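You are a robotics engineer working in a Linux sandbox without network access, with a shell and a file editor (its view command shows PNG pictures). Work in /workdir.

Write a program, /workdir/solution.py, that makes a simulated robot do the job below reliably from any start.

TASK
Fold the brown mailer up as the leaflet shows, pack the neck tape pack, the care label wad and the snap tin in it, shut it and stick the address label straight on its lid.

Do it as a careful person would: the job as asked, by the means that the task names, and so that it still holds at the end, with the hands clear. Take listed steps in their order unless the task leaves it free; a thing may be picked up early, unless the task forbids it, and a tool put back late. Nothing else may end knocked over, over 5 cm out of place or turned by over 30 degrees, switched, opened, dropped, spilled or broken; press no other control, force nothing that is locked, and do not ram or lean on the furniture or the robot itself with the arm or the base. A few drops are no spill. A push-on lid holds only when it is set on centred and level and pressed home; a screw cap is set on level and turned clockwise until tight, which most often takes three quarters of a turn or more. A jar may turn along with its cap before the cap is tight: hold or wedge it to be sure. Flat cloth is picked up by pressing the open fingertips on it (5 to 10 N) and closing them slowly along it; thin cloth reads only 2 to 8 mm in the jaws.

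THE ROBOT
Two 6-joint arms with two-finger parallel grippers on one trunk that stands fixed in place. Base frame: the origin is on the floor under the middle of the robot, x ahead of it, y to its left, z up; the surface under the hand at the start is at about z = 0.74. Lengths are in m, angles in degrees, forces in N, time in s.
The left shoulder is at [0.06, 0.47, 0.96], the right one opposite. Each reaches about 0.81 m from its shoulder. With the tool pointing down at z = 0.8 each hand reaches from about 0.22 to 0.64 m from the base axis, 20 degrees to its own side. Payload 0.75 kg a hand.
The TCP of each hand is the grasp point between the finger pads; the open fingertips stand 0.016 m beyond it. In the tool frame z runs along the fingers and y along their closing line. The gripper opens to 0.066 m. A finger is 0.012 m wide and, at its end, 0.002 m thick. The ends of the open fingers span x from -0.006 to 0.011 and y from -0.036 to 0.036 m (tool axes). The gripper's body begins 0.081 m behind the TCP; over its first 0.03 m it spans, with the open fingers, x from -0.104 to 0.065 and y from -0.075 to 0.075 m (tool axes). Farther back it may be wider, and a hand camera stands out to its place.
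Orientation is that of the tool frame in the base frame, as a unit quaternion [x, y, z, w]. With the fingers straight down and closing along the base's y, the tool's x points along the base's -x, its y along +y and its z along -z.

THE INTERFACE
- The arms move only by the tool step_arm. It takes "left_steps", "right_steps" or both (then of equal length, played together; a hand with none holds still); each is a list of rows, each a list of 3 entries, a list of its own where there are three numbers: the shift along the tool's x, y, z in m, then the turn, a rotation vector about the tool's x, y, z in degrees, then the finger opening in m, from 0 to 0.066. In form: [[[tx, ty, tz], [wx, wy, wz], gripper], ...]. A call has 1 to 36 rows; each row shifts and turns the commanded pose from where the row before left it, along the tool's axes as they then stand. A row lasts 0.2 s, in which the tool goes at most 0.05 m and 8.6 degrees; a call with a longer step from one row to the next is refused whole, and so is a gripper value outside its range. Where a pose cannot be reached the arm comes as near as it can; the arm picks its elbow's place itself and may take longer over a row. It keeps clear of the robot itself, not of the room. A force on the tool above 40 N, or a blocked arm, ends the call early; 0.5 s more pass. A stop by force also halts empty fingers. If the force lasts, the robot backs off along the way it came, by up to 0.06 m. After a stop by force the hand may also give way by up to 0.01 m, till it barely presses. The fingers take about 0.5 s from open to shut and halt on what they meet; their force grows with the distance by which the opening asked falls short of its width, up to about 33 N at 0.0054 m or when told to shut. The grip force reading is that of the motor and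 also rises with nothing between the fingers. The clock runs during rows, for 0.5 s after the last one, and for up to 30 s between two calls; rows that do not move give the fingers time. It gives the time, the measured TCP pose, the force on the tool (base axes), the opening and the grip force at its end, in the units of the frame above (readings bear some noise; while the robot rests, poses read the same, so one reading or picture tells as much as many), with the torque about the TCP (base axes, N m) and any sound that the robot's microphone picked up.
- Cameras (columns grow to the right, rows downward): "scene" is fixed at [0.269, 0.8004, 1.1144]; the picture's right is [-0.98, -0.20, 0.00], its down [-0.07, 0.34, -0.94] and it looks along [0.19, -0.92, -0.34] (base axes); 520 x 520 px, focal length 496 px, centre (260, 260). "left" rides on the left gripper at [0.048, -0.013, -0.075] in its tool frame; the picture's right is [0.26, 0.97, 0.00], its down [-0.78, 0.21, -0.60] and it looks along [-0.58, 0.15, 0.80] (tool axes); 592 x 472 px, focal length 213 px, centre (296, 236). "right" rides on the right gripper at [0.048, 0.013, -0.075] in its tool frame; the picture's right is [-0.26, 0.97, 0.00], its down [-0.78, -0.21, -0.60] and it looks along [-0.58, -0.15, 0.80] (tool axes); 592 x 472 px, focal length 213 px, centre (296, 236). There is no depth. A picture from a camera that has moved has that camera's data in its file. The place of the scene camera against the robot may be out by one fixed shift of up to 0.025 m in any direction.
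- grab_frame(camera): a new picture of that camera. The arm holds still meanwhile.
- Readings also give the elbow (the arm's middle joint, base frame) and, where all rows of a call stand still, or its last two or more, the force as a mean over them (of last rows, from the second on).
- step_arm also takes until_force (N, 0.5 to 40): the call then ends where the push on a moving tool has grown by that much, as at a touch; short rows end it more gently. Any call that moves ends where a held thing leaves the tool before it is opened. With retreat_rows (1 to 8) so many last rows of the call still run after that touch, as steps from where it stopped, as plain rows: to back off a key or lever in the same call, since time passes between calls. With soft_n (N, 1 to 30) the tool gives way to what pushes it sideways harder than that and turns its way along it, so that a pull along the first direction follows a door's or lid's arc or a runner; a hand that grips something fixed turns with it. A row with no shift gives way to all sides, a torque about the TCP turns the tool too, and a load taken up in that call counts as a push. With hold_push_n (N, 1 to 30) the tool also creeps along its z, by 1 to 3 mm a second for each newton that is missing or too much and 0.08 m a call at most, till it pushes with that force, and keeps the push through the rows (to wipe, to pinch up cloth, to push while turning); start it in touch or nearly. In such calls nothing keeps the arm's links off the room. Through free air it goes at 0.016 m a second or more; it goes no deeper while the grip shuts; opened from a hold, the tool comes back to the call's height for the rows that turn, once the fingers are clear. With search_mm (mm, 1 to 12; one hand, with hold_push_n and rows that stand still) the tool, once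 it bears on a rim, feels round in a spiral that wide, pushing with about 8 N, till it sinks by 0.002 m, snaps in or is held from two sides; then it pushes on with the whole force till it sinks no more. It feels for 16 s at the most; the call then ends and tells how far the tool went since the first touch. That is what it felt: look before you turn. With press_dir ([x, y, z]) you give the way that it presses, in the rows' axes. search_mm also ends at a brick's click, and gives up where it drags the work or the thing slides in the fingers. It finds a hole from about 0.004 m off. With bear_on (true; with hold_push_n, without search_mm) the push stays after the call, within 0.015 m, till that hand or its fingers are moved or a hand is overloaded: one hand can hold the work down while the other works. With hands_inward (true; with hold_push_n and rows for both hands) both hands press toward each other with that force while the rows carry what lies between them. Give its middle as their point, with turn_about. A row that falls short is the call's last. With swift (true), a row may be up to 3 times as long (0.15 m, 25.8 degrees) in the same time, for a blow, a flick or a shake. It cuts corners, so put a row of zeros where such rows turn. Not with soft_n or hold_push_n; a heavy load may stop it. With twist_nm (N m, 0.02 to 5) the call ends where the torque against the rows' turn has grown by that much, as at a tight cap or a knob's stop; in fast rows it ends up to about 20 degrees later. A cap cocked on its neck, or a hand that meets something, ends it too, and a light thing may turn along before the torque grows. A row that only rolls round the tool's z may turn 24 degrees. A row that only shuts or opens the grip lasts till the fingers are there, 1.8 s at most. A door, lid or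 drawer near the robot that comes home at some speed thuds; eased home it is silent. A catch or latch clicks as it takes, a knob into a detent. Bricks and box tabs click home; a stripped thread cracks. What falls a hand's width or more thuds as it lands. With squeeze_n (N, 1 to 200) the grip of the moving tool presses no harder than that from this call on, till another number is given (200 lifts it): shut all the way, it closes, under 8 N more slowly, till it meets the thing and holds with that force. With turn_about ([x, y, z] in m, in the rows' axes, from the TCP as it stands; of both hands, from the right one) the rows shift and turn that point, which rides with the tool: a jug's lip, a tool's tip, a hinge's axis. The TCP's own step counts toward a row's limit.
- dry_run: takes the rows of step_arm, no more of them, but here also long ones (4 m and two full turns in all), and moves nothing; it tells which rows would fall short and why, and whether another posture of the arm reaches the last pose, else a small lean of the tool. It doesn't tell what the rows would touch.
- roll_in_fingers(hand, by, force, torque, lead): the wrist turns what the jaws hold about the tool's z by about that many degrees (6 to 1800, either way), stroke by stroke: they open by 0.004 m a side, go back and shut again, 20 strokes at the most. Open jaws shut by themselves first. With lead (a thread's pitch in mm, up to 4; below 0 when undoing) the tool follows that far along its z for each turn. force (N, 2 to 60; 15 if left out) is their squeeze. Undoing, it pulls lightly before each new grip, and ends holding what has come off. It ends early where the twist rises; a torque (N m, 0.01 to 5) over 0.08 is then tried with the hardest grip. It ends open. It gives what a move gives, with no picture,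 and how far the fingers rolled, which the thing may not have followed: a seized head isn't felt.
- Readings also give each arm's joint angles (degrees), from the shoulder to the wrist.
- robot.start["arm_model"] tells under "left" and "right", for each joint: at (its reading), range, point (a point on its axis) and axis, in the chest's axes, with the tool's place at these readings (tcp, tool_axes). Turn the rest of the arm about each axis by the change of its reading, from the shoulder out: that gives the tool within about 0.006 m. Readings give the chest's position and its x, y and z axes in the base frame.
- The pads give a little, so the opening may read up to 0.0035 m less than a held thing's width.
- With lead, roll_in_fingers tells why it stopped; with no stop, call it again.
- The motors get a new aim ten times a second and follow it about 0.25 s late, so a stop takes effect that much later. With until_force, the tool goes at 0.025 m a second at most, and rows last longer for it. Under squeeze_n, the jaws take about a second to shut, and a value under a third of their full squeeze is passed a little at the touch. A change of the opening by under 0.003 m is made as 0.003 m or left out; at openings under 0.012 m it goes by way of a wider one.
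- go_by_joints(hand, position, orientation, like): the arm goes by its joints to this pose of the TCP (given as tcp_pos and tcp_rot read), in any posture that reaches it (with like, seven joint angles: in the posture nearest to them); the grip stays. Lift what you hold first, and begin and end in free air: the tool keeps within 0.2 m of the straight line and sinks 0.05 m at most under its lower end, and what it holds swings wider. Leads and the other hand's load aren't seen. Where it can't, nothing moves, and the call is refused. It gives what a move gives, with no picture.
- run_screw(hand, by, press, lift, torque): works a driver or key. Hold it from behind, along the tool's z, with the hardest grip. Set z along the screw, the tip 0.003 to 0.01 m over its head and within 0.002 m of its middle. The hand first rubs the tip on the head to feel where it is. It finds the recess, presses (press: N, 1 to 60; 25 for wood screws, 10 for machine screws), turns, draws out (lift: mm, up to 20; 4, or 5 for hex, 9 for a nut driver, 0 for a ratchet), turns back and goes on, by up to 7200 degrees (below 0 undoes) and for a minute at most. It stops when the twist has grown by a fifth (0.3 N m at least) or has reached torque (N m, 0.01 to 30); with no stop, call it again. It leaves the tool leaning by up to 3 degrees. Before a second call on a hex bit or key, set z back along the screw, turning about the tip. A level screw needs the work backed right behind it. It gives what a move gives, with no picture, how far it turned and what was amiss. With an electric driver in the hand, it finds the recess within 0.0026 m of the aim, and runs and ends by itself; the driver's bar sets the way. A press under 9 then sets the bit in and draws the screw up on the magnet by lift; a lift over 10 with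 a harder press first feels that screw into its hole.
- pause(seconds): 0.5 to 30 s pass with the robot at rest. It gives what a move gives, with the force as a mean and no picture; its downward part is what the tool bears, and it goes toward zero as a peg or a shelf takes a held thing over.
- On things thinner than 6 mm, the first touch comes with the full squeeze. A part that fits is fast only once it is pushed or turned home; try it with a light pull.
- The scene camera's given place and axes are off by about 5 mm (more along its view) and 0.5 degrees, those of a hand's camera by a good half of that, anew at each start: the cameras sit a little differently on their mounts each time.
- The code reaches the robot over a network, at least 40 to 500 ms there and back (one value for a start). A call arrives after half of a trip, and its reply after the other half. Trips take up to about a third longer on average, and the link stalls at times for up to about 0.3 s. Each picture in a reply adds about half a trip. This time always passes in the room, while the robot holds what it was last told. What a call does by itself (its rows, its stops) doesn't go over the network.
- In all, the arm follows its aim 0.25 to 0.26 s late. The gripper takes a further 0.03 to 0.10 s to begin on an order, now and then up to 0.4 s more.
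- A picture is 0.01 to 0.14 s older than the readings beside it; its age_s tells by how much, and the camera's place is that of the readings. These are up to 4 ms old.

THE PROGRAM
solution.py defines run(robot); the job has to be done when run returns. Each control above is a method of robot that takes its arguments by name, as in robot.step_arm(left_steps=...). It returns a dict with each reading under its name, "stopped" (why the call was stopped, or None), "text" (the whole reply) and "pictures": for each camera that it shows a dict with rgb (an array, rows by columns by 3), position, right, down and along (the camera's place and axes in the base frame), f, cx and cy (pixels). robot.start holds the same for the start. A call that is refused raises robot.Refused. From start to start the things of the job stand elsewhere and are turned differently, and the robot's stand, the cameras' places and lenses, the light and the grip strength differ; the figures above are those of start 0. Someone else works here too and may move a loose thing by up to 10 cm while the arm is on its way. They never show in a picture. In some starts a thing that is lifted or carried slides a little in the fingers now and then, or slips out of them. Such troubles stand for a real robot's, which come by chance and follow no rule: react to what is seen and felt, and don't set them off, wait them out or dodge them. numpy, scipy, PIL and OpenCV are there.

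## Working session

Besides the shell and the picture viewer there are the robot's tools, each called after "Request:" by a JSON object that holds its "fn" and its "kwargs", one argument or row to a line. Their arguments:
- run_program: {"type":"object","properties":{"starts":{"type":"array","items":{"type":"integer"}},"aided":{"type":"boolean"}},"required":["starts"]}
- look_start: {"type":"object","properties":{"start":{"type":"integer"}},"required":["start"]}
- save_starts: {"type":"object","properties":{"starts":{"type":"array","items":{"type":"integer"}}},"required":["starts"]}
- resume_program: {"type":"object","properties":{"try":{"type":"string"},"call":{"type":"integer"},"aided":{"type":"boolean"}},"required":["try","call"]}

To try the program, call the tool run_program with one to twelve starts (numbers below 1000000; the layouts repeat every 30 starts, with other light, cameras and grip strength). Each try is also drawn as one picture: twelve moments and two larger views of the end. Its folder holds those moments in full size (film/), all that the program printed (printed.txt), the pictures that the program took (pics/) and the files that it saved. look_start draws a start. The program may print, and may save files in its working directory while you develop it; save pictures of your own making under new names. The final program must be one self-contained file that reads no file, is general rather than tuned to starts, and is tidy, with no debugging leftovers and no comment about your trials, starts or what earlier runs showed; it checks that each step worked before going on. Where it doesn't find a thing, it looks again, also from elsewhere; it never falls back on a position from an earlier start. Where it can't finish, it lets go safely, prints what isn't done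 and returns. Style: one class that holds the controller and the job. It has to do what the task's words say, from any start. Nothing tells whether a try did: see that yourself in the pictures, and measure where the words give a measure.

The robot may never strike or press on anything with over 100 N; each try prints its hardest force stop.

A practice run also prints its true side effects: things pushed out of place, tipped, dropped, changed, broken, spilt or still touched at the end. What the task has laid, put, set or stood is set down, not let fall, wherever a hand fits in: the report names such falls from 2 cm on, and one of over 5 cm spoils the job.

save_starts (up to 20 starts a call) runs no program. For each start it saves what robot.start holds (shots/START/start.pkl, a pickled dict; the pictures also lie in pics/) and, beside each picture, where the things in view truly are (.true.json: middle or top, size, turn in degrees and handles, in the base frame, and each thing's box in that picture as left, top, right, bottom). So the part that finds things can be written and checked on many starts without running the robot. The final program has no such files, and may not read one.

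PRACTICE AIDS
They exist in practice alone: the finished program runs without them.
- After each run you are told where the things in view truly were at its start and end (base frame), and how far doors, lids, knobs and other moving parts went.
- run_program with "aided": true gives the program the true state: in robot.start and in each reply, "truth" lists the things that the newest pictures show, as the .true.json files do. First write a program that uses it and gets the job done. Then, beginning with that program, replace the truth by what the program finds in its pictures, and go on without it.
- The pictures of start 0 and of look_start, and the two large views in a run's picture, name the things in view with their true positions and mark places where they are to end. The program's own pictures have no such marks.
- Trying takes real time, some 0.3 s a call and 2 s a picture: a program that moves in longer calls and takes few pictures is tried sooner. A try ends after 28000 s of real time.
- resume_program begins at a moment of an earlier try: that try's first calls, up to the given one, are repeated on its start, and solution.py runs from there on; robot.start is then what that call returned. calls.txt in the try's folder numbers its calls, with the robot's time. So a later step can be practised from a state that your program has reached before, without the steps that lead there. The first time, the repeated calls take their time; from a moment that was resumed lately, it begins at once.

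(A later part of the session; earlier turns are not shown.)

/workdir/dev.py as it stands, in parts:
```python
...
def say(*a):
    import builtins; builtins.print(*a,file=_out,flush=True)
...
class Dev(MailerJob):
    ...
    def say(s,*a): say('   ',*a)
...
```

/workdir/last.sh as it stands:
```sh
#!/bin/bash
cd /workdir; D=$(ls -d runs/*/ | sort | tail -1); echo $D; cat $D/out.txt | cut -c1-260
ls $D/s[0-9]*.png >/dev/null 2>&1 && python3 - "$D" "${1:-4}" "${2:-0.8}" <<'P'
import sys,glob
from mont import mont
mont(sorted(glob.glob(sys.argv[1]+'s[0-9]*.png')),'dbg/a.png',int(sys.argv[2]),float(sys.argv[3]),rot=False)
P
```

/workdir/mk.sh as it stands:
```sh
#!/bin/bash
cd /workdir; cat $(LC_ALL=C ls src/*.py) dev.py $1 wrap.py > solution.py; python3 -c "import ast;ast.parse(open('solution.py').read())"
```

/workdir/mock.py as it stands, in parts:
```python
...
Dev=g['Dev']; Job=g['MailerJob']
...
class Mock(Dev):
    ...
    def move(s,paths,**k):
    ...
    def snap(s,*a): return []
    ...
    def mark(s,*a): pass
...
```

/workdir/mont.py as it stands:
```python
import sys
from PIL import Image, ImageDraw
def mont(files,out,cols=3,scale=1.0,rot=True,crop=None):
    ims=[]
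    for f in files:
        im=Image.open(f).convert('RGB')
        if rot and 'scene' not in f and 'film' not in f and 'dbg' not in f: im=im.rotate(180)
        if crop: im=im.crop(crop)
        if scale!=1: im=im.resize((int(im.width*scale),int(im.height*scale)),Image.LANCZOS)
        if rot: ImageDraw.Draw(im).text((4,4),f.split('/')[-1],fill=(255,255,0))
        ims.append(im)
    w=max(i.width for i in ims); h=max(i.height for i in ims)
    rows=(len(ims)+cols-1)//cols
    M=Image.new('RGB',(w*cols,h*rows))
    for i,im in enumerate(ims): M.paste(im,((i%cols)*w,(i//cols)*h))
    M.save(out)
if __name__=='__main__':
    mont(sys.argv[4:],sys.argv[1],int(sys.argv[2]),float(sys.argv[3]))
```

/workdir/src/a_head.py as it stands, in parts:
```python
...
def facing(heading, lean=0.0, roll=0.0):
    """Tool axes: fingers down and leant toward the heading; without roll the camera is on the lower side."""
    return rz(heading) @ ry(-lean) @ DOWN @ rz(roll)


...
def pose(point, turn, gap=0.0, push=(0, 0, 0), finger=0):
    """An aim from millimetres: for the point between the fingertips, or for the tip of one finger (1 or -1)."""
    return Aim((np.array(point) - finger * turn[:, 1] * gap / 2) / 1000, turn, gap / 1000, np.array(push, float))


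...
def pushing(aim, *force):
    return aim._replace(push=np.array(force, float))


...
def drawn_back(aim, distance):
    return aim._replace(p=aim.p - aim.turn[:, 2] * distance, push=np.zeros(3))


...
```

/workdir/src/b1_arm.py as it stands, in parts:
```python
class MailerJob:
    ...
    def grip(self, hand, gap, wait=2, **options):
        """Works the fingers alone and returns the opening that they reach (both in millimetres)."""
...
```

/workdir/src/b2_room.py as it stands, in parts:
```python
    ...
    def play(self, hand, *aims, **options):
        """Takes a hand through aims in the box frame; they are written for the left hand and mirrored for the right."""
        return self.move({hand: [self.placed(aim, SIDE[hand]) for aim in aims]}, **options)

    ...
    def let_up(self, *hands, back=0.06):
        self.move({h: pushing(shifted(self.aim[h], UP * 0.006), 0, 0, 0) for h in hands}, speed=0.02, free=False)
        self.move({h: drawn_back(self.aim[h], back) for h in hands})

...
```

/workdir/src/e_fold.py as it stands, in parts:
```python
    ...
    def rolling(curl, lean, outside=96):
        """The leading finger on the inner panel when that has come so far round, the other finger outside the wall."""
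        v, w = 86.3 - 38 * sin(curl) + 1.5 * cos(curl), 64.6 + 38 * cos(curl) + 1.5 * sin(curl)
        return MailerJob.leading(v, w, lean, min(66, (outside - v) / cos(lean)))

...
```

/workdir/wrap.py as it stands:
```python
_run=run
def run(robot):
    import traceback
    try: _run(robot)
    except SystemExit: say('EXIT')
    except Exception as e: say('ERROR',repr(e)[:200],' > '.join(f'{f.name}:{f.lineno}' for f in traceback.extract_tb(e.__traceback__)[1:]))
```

Request:
{"fn": "resume_program", "kwargs": {
  "try": "050_start5",
  "call": 109,
  "aided": true
}}

```text
start 5: the program ran to its end; ended at 433 s after 99 calls; force stops 0; side effects: tp box left side is still touched; tp box left inner is still touched; tp box left dust is still touched; tp box right back ear is still touched; picture: runs/053_start5/film.png
truly, at the start (base frame, m): brown mailer middle [0.35, 0.013, 0.741], turned -90.0 degrees; neck tape pack middle [0.432, 0.344, 0.756], turned 131.0 degrees; brown mailer inside top [0.354, 0.013, 0.743], turned -90.0 degrees; care label wad middle [0.531, 0.441, 0.757], turned 138.0 degrees; snap tin middle [0.48, 0.397, 0.757], turned 134.0 degrees; address label middle [0.355, -0.283, 0.816], turned -94.0 degrees; brown mailer front wall middle [0.263, 0.013, 0.741], turned to 0.0 degrees (shut 90.0, open 0.0); brown mailer right front ear middle [0.263, -0.102, 0.741], turned to -0.0 degrees (shut 90.0, open 0.0); trim board middle [0.481, 0.392, 0.744], turned 134.0 degrees; brown mailer right outer wall middle [0.35, -0.112, 0.741], turned to -0.0 degrees (shut 90.0, open 0.0); brown mailer left front ear middle [0.264, 0.128, 0.741], turned to -0.0 degrees (shut 90.0, open 0.0); brown mailer right wall top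 middle [0.35, -0.147, 0.741], turned to 0.0 degrees (shut 90.0, open 0.0); brown mailer back wall middle [0.439, 0.013, 0.741], turned to -0.0 degrees (shut 90.0, open 0.0); brown mailer left outer wall middle [0.351, 0.138, 0.741], turned to -0.0 degrees (shut 90.0, open 0.0); brown mailer right back ear middle [0.437, -0.102, 0.741], turned to 0.0 degrees (shut 90.0, open 0.0); brown mailer right inner wall middle [0.35, -0.181, 0.741], turned to 0.0 degrees (shut 90.0, open 0.0)
truly, at the end (base frame, m): brown mailer middle [0.323, 0.036, 0.741], turned -88.0 degrees; brown mailer inside top [0.327, 0.036, 0.743], turned -88.0 degrees; address label middle [0.355, -0.283, 0.816], turned -94.0 degrees; brown mailer left wall top middle [0.32, 0.126, 0.806], turned to 63.4 degrees (shut 90.0, open 0.0); brown mailer left inner wall middle [0.321, 0.097, 0.791], turned to 58.8 degrees (shut 90.0, open 0.0); brown mailer left outer wall middle [0.32, 0.129, 0.773], turned to 90.1 degrees (shut 90.0, open 0.0); brown mailer left back ear middle [0.351, 0.127, 0.771], turned to 89.7 degrees (shut 90.0, open 0.0); brown mailer left front ear middle [0.284, 0.125, 0.775], turned to 89.7 degrees (shut 90.0, open 0.0); brown mailer right back ear middle [0.357, -0.051, 0.771], turned to 93.4 degrees (shut 90.0, open 0.0); brown mailer right front ear middle [0.29, -0.058, 0.775], turned to 84.7 degrees (shut 90.0, open 0.0); brown mailer right outer wall middle [0.327, -0.089, 0.742], turned to 0.0 degrees (shut 90.0, open 0.0); brown mailer right lid wing middle [0.406, -0.067, 0.854], turned to -0.3 degrees (shut 90.0, open 0.0); brown mailer back wall middle [0.379, 0.038, 0.773], turned to 91.4 degrees (shut 90.0, open 0.0); brown mailer left lid wing middle [0.396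, 0.143, 0.855], turned to 7.1 degrees (shut 90.0, open 0.0); brown mailer right wall top middle [0.328, -0.124, 0.742], turned to 0.0 degrees (shut 90.0, open 0.0); brown mailer front wall middle [0.262, 0.034, 0.772], turned to 82.5 degrees (shut 90.0, open 0.0)
truly, parts that move: brown mailer front wall turns from 90 (shut) to 0 (open) degrees: 0 at the start, 0 to 85.1 on the way, 82.5 at the end; brown mailer right front ear turns from 90 (shut) to 0 (open) degrees: -0 at the start, -0.8 to 142.4 on the way, 84.7 at the end; brown mailer right outer wall turns from 90 (shut) to 0 (open) degrees: -0 at the start, -0.2 to 1 on the way, 0 at the end; brown mailer left front ear turns from 90 (shut) to 0 (open) degrees: -0 at the start, -2.2 to 143.9 on the way, 89.7 at the end; brown mailer right wall top turns from 90 (shut) to 0 (open) degrees: 0 at the start, 0 to 0.1 on the way, 0 at the end; brown mailer back wall turns from 90 (shut) to 0 (open) degrees: -0 at the start, -0 to 91.4 on the way, 91.4 at the end; brown mailer left outer wall turns from 90 (shut) to 0 (open) degrees: -0 at the start, -1.4 to 92.1 on the way, 90.1 at the end; brown mailer right back ear turns from 90 (shut) to 0 (open) degrees: 0 at the start, -0.6 to 145 on the way, 93.4 at the end
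```

```bash
cd /workdir && ./last.sh 5 0.65
```

```text
runs/053_start5/
    pinch left 1.9
[121] ear box [0.325, 0.037, 0.741] 1 t0 F=83 B=83 L=-29 lfe=-1 lbe=146 rfe=-1 lw=13 | l[43.2 62.3 41.4] F[-4  4  4] r[  -0.4 -164.7    5.9] F[-2 -1 18]
    pinch left 2.2
[131] ear box [0.327, 0.038, 0.742] 0 t0 F=84 B=78 L=-29? lfe=144 lbe=87 rfe=-1 lw=13? | l[-39.4  62.3  41.6] F[1 1 8] r[  -0.1 -164.2    6.1] F[-1 -1 18]
[140] see box [0.327, 0.037, 0.742] 0 t0 F=83? B=78? L=-29? lfe=86 lbe=87 rfe=-1 lw=13 rw=-1 | l[-21.8 191.5 170.8] F[ 5 -3 -2] r[ -18.9 -187.6  173.1] F[ 6  5 -1]
      fit [329.4  39.3   0.5] {'front': 83.5, 'back': 79.0, 'lid': -25.0, 'left front ear': 85.2, 'left back ear': 87.8}
MARK lears call 140 t 291.3
    pinch right 1.9
[152] ear box [0.324, 0.038, 0.742] 0 t0 F=83? B=82 L=-29 lfe=86 lbe=87 rfe=-1 rbe=145 lo=-1 lt=1 lw=13? | l[ -0.1 166.4   4.9] F[ 4 -3 12] r[ 39.7 -63.1  40.1] F[-4 -6  2]
    pinch right 1.9
[162] ear box [0.326, 0.038, 0.742] 1 t0 F=84 B=79 L=-29? lfe=86 lbe=87 rfe=142 rbe=86 lw=13? | l[ -0.7 167.    4.7] F[ 3 -2 12] r[-40.9 -62.3  41.6] F[-2 -4  2]
[171] see box [0.325, 0.039, 0.742] 1 t0 F=84? B=78? L=-24? lfe=86 lbe=87 rfe=85 rbe=86 lw=13 | l[-16.7 190.1 169.2] F[ 5 -3 -2] r[ -20.6 -191.1  171.1] F[ 5  5 -3]
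      fit [327.9  41.    0.9] {'front': 83.6, 'back': 79.4, 'lid': -25.7, 'right front ear': 81.5, 'right back ear': 82.9}
MARK ears call 171 t 370.5
[177] see box [0.325, 0.039, 0.741] 1 t0 F=84 B=78 L=-24? lfe=86 lbe=87 rfe=85 rbe=86 lw=13? | l[  1.3 213.3  51.2] F[-5  4  1] r[  6.5 -45.5   6.5] F[-2 -5 15]
      fit [328.4  40.1   0.8] {}
[185] see box [0.325, 0.038, 0.741] 1 t0 F=84 B=78 L=-24? lfe=86 lbe=87 rfe=85 rbe=86 lt=-1 li=17 lw=13? | l[  0.2 190.7  75. ] F[ 6 -4 -4] r[  5.5 -46.    6.2] F[ 0 -2 16]
      fit [328.7  39.9   1.3] {'left inner': 16.9}
    pinch left 2.9
[190] raised box [0.323, 0.039, 0.741] 2 t0 F=83 B=78 L=-24? lfe=88 lbe=87 rfe=85 rbe=86 lo=82 li=12 lw=13 | l[ -2.9 100.1 112.6] F[-5  9 -1] r[  4.6 -45.2   6.1] F[ 0 -1 16]
[195] rest box [0.323, 0.039, 0.741] 2 t0 F=83 B=78 L=-24 lfe=86? lbe=87? rfe=85 rbe=86 lo=49? lt=1 li=19 lw=13 | l[ -8.7 144.7 162.9] F[ 0  0 -5] r[  4.8 -45.    6.1] F[ 1  0 17]
MARK side call 195 t 412.0
[198] 120 box [0.323, 0.039, 0.741] 2 t0 F=82 B=78 L=-24? lfe=106 lbe=99 rfe=85 rbe=86 lo=92 lt=60 li=59 lw=13? | l[-1.3 72.4 39.5] F[-5 10 10] r[  4.7 -45.2   6.1] F[-1  0 17]
MARK r120 call 198 t 419.2
[203] over ears box [0.323, 0.036, 0.742] 2 t0 F=82 B=78 L=-24? lfe=90 lbe=95 rfe=85 rbe=88 lo=90 lt=63 li=59 lw=13? | l[-1.2 70.3 37.8] F[-2  3  4] r[  2.2 -74.6  64. ] F[ 0 -1  6]
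[208] squared box [0.323, 0.036, 0.741] 2 t0 F=82 B=91 L=-24? lfe=90 lbe=90 rfe=85 rbe=93 lo=90 lt=63 li=59 lw=7 | l[-1.2 69.7 38. ] F[-3  4  5] r[  1.8 -71.4  56.6] F[-3  0 16]
MARK squared call 208 t 431.8
```

```bash
cd /workdir && python3 -c "
from mont import mont
import glob
f=sorted(glob.glob('runs/053_start5/s0*.png'))
mont(f[-8:],'dbg/a.png',4,0.8,rot=False)"
```

```text
(no output)
```

View /workdir/dbg/a.png

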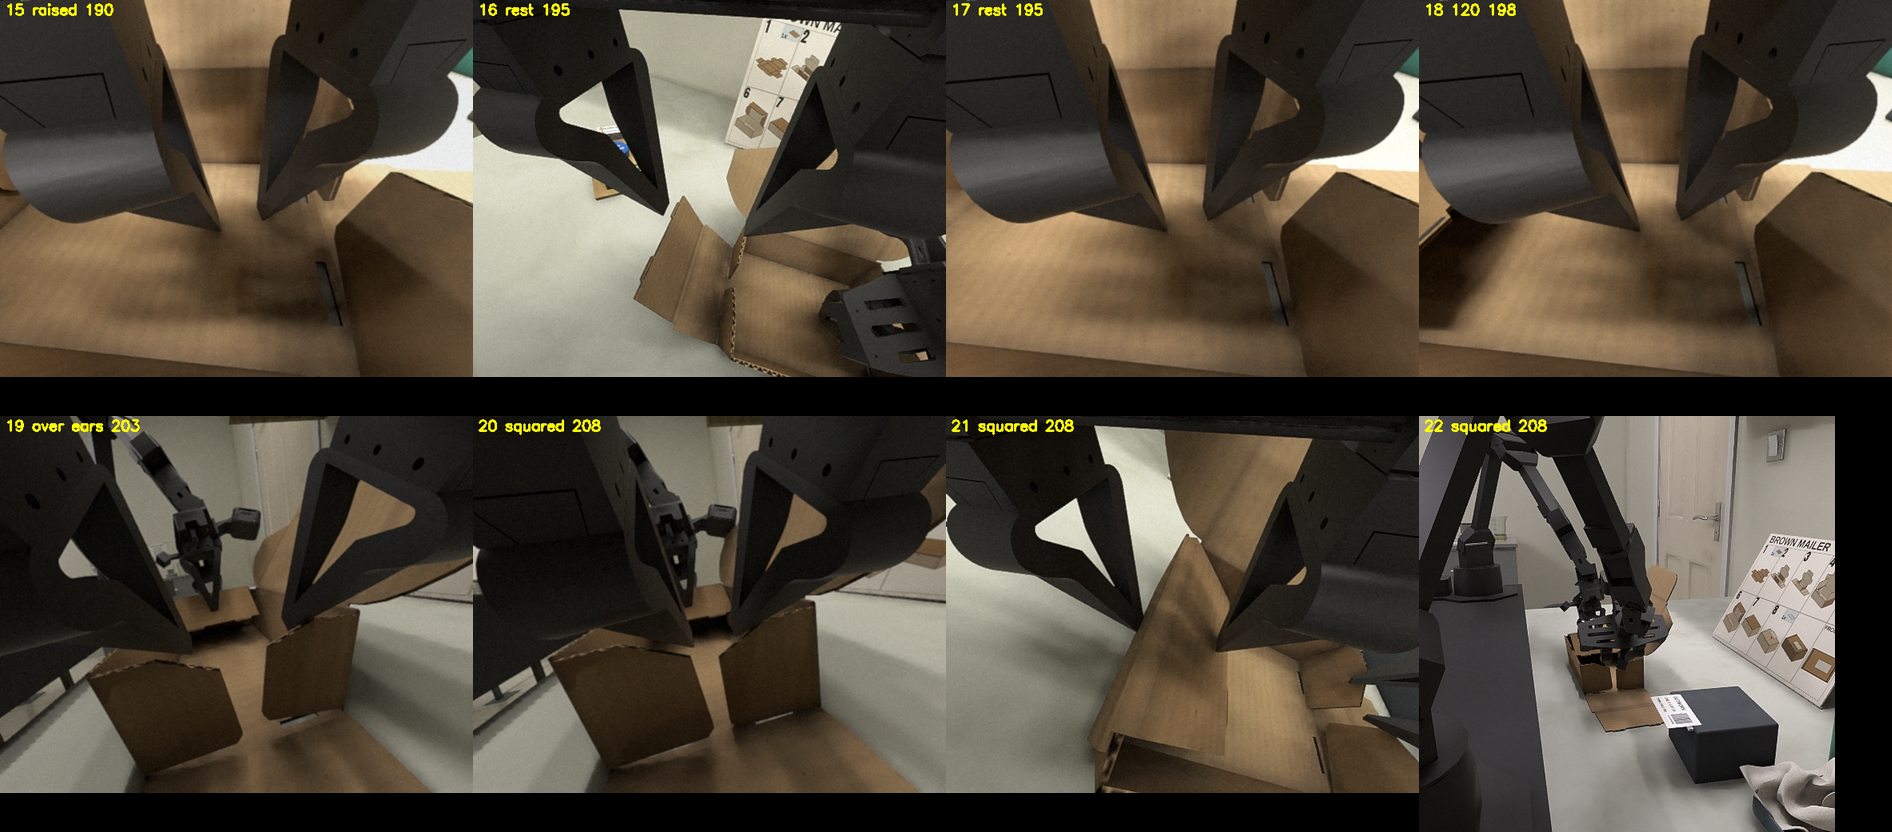

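```bash
cd /workdir && cat > e31.py <<'P'
def run(robot):
    j=Dev(robot,'/workdir/runs/053_start5/squared.pkl'); L,R='left','right'
    for st in ((135,20),(150,14),(160,9),(170,4),(180,0)):
        j.play(L,j.rolling(*st),speed=0.03,free=False,wait=2); j.snap(str(st),R); say(j.reading['left_finger_gap'])
    say(j.grip(L,0)); j.snap('shut',R); j.mark('shut')
    say(j.grip(L,30)); j.snap('open',L,R)
    j.move({L:drawn_back(j.aim[L],0.07)}); j.let_up(R); j.snap('off',L,R); j.mark('off')
P
python3 mock.py e31.py; ./mk.sh e31.py
```

```text
mock ok
```

Request:
{"fn": "resume_program", "kwargs": {
  "try": "053_start5",
  "call": 208,
  "aided": true
}}

```text
start 5: the program ran to its end; ended at 450 s after 20 calls; force stops 0; side effects: none; picture: runs/054_start5/film.png
truly, at the start (base frame, m): brown mailer middle [0.35, 0.013, 0.741], turned -90.0 degrees; neck tape pack middle [0.432, 0.344, 0.756], turned 131.0 degrees; brown mailer inside top [0.354, 0.013, 0.743], turned -90.0 degrees; care label wad middle [0.531, 0.441, 0.757], turned 138.0 degrees; snap tin middle [0.48, 0.397, 0.757], turned 134.0 degrees; address label middle [0.355, -0.283, 0.816], turned -94.0 degrees; brown mailer front wall middle [0.263, 0.013, 0.741], turned to 0.0 degrees (shut 90.0, open 0.0); brown mailer right front ear middle [0.263, -0.102, 0.741], turned to -0.0 degrees (shut 90.0, open 0.0); trim board middle [0.481, 0.392, 0.744], turned 134.0 degrees; brown mailer right outer wall middle [0.35, -0.112, 0.741], turned to -0.0 degrees (shut 90.0, open 0.0); brown mailer left front ear middle [0.264, 0.128, 0.741], turned to -0.0 degrees (shut 90.0, open 0.0); brown mailer right wall top middle [0.35, -0.147, 0.741], turned to 0.0 degrees (shut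 90.0, open 0.0); brown mailer back wall middle [0.439, 0.013, 0.741], turned to -0.0 degrees (shut 90.0, open 0.0); brown mailer left outer wall middle [0.351, 0.138, 0.741], turned to -0.0 degrees (shut 90.0, open 0.0); brown mailer right back ear middle [0.437, -0.102, 0.741], turned to 0.0 degrees (shut 90.0, open 0.0); brown mailer right inner wall middle [0.35, -0.181, 0.741], turned to 0.0 degrees (shut 90.0, open 0.0)
truly, at the end (base frame, m): brown mailer middle [0.325, 0.034, 0.741], turned -88.0 degrees; neck tape pack middle [0.432, 0.344, 0.756], turned 131.0 degrees; brown mailer inside top [0.329, 0.034, 0.743], turned -88.0 degrees; care label wad middle [0.531, 0.441, 0.757], turned 138.0 degrees; address label middle [0.355, -0.283, 0.816], turned -94.0 degrees; brown mailer left inner wall middle [0.321, 0.139, 0.811], turned to 61.0 degrees (shut 90.0, open 0.0); brown mailer left wall top middle [0.32, 0.167, 0.794], turned to 41.6 degrees (shut 90.0, open 0.0); brown mailer left front ear middle [0.286, 0.124, 0.775], turned to 85.7 degrees (shut 90.0, open 0.0); brown mailer right front ear middle [0.293, -0.06, 0.775], turned to 84.0 degrees (shut 90.0, open 0.0); brown mailer right back ear middle [0.366, -0.057, 0.776], turned to 84.8 degrees (shut 90.0, open 0.0); brown mailer left outer wall middle [0.321, 0.147, 0.766], turned to 50.7 degrees (shut 90.0, open 0.0); brown mailer left back ear middle [0.359, 0.126, 0.776], turned to 87.0 degrees (shut 90.0, open 0.0); brown mailer right lid wing middle [0.43, -0.068, 0.848], turned to -1.5 degrees (shut 90.0, open 0.0); brown mailer right outer wall middle [0.33, -0.091, 0.742], turned to 0.6 degrees (shut 90.0, open 0.0); brown mailer right wall top middle [0.331, -0.126, 0.742], turned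 to -0.0 degrees (shut 90.0, open 0.0); brown mailer left lid wing middle [0.417, 0.142, 0.852], turned to 12.7 degrees (shut 90.0, open 0.0)
truly, parts that move: brown mailer front wall turns from 90 (shut) to 0 (open) degrees: 0 at the start, 0 to 85.1 on the way, 82.5 at the end; brown mailer right front ear turns from 90 (shut) to 0 (open) degrees: -0 at the start, -0.8 to 142.4 on the way, 84 at the end; brown mailer right outer wall turns from 90 (shut) to 0 (open) degrees: -0 at the start, -0.2 to 1 on the way, 0.6 at the end; brown mailer left front ear turns from 90 (shut) to 0 (open) degrees: -0 at the start, -2.2 to 143.9 on the way, 85.7 at the end; brown mailer right wall top turns from 90 (shut) to 0 (open) degrees: 0 at the start, 0 to 0.1 on the way, -0 at the end; brown mailer back wall turns from 90 (shut) to 0 (open) degrees: -0 at the start, -0 to 92.4 on the way, 90.3 at the end; brown mailer left outer wall turns from 90 (shut) to 0 (open) degrees: -0 at the start, -1.4 to 92.1 on the way, 50.7 at the end; brown mailer right back ear turns from 90 (shut) to 0 (open) degrees: 0 at the start, -0.6 to 145 on the way, 84.8 at the end
```

```bash
cd /workdir && ./last.sh 5 0.65
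```

```text
runs/054_start5/
[210] (135, 20) box [0.323, 0.033, 0.741] 2 t0 F=82 B=91 L=-24? lfe=89 lbe=90 rfe=85 rbe=94 lo=89 lt=70 li=67 lw=13 rw=-1 | l[-2.6 72.4 33.8] F[-3  4  4] r[  1.5 -71.9  55.4] F[-2  1 14]
0.04
[212] (150, 14) box [0.324, 0.031, 0.741] 2 t0 F=82 B=91 L=-24? lfe=89 lbe=89 rfe=84 rbe=93 lo=88 lt=72 li=84 lw=13 rw=-2 | l[-4.2 77.3 30.8] F[-3  4  3] r[  1.  -72.4  53.7] F[-2  0 13]
0.0295
[214] (160, 9) box [0.324, 0.031, 0.741] 2 t0 F=82 B=91 L=-24? lfe=89 lbe=90 rfe=84 rbe=93 lo=89 lt=73 li=91 lw=13 rw=-2 | l[-5.1 79.2 29.3] F[-4  4  3] r[  1.  -72.4  53.7] F[-2  0 14]
0.0249
[216] (170, 4) box [0.324, 0.031, 0.741] 2 t0 F=82 B=91 L=-24? lfe=89 lbe=90 rfe=84 rbe=93 lo=89 lt=73 li=100 lw=13 rw=-2 | l[-5.7 82.3 29. ] F[-4  3  1] r[  0.8 -72.7  53.4] F[-2  1 14]
0.0186
[218] (180, 0) box [0.324, 0.033, 0.741] 2 t0 F=82 B=91 L=-24? lfe=90 lbe=90 rfe=84 rbe=88 lo=90 lt=70 li=104 lw=13 rw=-2 | l[-5.7 83.3 29.7] F[-2  0  1] r[  0.7 -72.7  53.3] F[-2  0 13]
0.0124
8.3
[220] shut box [0.324, 0.033, 0.741] 2 t0 F=82 B=91 L=-24? lfe=90 lbe=90 rfe=84 rbe=88 lo=90 lt=69 li=111 lw=13 rw=-2 | l[-5.2 83.8 30.1] F[-3  2  1] r[  0.7 -72.8  53.2] F[-2  0 13]
MARK shut call 220 t 443.0
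30.4
[223] open box [0.324, 0.033, 0.741] 2 t0 F=82 B=91 L=-24? lfe=89 lbe=90 rfe=84 rbe=88 lo=89 lt=65 li=102 lw=13? rw=-2 | l[-5.8 85.7 28.8] F[-3  4  2] r[  0.7 -72.8  53.2] F[-1  1 13]
[228] off box [0.325, 0.034, 0.741] 2 t0 F=82? B=90? L=-24? lfe=86 lbe=87 rfe=84 rbe=85 lo=51 lt=42 li=61 lw=13 rw=-2 | l[-20.1  88.   96.5] F[ 1  0 -4] r[   1.1 -117.6   95.4] F[ 4  6 -4]
MARK off call 228 t 449.2
```

```bash
cd /workdir && cat > e31.py <<'P'
def run(robot):
    j=Dev(robot,'/workdir/runs/054_start5/shut.pkl'); L,R='left','right'
    def on_ears(u, w, gap, force=0.0): return pose((u, 76, w), facing(-90, 42), gap, (0, 0, -force))
    a=j.rolling(180,0)._replace(gap=0.0)
    j.grip(L,14); say(j.grip(L,0,squeeze_n=8,wait=5)); j.snap('soft',R)
    for f in (8,16,24):
        j.play(L,pushing(a,0,0,-f),speed=0.02,free=False,wait=3); j.snap(f'down{f}',R)
    j.play(L,a,speed=0.02,free=False,wait=2); j.grip(L,16,squeeze_n=200); j.snap('loose',R)
    for u,g in ((-4,24),(-6,18),(-6,10)):
        j.play(R,on_ears(u,44,g,6),speed=0.02,free=False,wait=3); j.snap(f'u{u} g{g}',R)
    say(j.grip(L,0)); j.snap('shut',R,L)
P
./mk.sh e31.py
```

```text
(no output)
```

Request:
{"fn": "resume_program", "kwargs": {
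  "try": "054_start5",
  "call": 220,
  "aided": true
}}

```text
start 5: the program ran to its end; ended at 458 s after 13 calls; force stops 0; side effects: tp box left side is still touched; tp box left inner is still touched; tp box right front ear is still touched; tp box right back ear is still touched; picture: runs/055_start5/film.png
truly, at the start (base frame, m): brown mailer middle [0.35, 0.013, 0.741], turned -90.0 degrees; neck tape pack middle [0.432, 0.344, 0.756], turned 131.0 degrees; brown mailer inside top [0.354, 0.013, 0.743], turned -90.0 degrees; care label wad middle [0.531, 0.441, 0.757], turned 138.0 degrees; snap tin middle [0.48, 0.397, 0.757], turned 134.0 degrees; address label middle [0.355, -0.283, 0.816], turned -94.0 degrees; brown mailer front wall middle [0.263, 0.013, 0.741], turned to 0.0 degrees (shut 90.0, open 0.0); brown mailer right front ear middle [0.263, -0.102, 0.741], turned to -0.0 degrees (shut 90.0, open 0.0); trim board middle [0.481, 0.392, 0.744], turned 134.0 degrees; brown mailer right outer wall middle [0.35, -0.112, 0.741], turned to -0.0 degrees (shut 90.0, open 0.0); brown mailer left front ear middle [0.264, 0.128, 0.741], turned to -0.0 degrees (shut 90.0, open 0.0); brown mailer right wall top middle [0.35, -0.147, 0.741], turned to 0.0 degrees (shut 90.0, open 0.0); brown mailer back wall middle [0.439, 0.013, 0.741], turned to -0.0 degrees (shut 90.0, open 0.0); brown mailer left outer wall middle [0.351, 0.138, 0.741], turned to -0.0 degrees (shut 90.0, open 0.0); brown mailer right back ear middle [0.437, -0.102, 0.741], turned to 0.0 degrees (shut 90.0, open 0.0); brown mailer right inner wall middle [0.35, -0.181, 0.741], turned to 0.0 degrees (shut 90.0, open 0.0)
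truly, at the end (base frame, m): brown mailer middle [0.328, 0.041, 0.748], turned -90.0 degrees; brown mailer inside top [0.332, 0.041, 0.75], turned -90.0 degrees; address label middle [0.355, -0.283, 0.816], turned -94.0 degrees; brown mailer left outer wall middle [0.327, 0.132, 0.787], turned to 89.6 degrees (shut 90.0, open 0.0); brown mailer left inner wall middle [0.327, 0.121, 0.789], turned to 107.6 degrees (shut 90.0, open 0.0); brown mailer left front ear middle [0.292, 0.128, 0.787], turned to 89.5 degrees (shut 90.0, open 0.0); brown mailer left wall top middle [0.327, 0.126, 0.819], turned to 64.6 degrees (shut 90.0, open 0.0); brown mailer right back ear middle [0.361, -0.059, 0.771], turned to 72.2 degrees (shut 90.0, open 0.0); brown mailer right front ear middle [0.293, -0.056, 0.774], turned to 79.3 degrees (shut 90.0, open 0.0); brown mailer right outer wall middle [0.329, -0.084, 0.741], turned to 4.1 degrees (shut 90.0, open 0.0); brown mailer right wall top middle [0.329, -0.119, 0.742], turned to 0.0 degrees (shut 90.0, open 0.0); brown mailer right lid wing middle [0.406, -0.072, 0.854], turned to -1.4 degrees (shut 90.0, open 0.0); brown mailer front wall middle [0.268, 0.038, 0.779], turned to 83.6 degrees (shut 90.0, open 0.0); brown mailer back wall middle [0.384, 0.039, 0.78], turned to 91.0 degrees (shut 90.0, open 0.0); brown mailer right inner wall middle [0.33, -0.153, 0.742], turned to -0.0 degrees (shut 90.0, open 0.0); brown mailer left lid wing middle [0.398, 0.137, 0.872], turned to 12.8 degrees (shut 90.0, open 0.0)
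truly, parts that move: brown mailer front wall turns from 90 (shut) to 0 (open) degrees: 0 at the start, 0 to 83.6 on the way, 83.6 at the end; brown mailer right front ear turns from 90 (shut) to 0 (open) degrees: -0 at the start, -0 to 84.7 on the way, 79.3 at the end; brown mailer right outer wall turns from 90 (shut) to 0 (open) degrees: -0 at the start, -0 to 4.1 on the way, 4.1 at the end; brown mailer left front ear turns from 90 (shut) to 0 (open) degrees: -0 at the start, -0 to 89.7 on the way, 89.5 at the end; brown mailer right wall top turns from 90 (shut) to 0 (open) degrees: 0 at the start, 0 to 0 on the way, 0 at the end; brown mailer back wall turns from 90 (shut) to 0 (open) degrees: -0 at the start, -0 to 91.4 on the way, 91 at the end; brown mailer left outer wall turns from 90 (shut) to 0 (open) degrees: -0 at the start, -0 to 90.1 on the way, 89.6 at the end; brown mailer right back ear turns from 90 (shut) to 0 (open) degrees: 0 at the start, 0 to 93.9 on the way, 72.2 at the end
```

```bash
cd /workdir && ./last.sh 5 0.65
```

```text
runs/055_start5/
8.5
[223] soft box [0.325, 0.034, 0.742] 2 t0 F=82 B=91 L=-24? lfe=90 lbe=90 rfe=84 rbe=86 lo=90 lt=68 li=112 lw=13 rw=-2 | l[-5.7 85.4 28.9] F[-2  3  1] r[  0.7 -72.8  53.2] F[-2  0 12]
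[225] down8 box [0.325, 0.034, 0.741] 2 t0 F=82 B=91 L=-24? lfe=90 lbe=90 rfe=84 rbe=86 lo=90 lt=68 li=112 lw=13 rw=-2 | l[-5.4 85.6 28.6] F[  8 -11  16] r[  0.7 -72.9  53.2] F[-1  0 13]
[227] down16 box [0.324, 0.034, 0.741] 2 t0 F=82 B=91 L=-24? lfe=90 lbe=90 rfe=84 rbe=85 lo=90 lt=69 li=111 lw=13 rw=-2 | l[-5.7 86.  28.2] F[  8 -11  17] r[  0.7 -72.8  53.2] F[-1  1 13]
[229] down24 box [0.321, 0.045, 0.741] 3 t0 F=84 B=91 L=-24? lfe=90 lbe=90 rfe=76 rbe=67 lo=90 lt=69 li=111 lw=13? rw=-1 | l[-18.   96.3   8.4] F[  5 -11   9] r[  1.3 -73.2  53.3] F[ 0  1 13]
[232] loose box [0.328, 0.042, 0.748] 1 t4 F=84 B=91 L=-24? lfe=90 lbe=90 rfe=81 rbe=76 lo=90 lt=64 li=107 ro=4 lw=13? rw=-1 | l[-5.1 87.8 25.5] F[-1  5 -1] r[  3.6 -74.8  53.1] F[-1 -3 14]
  STOP 233 step_arm stopped in row 4 (left hand): the held thing left the tool; the commanded pose is now the measured one
EXIT
```

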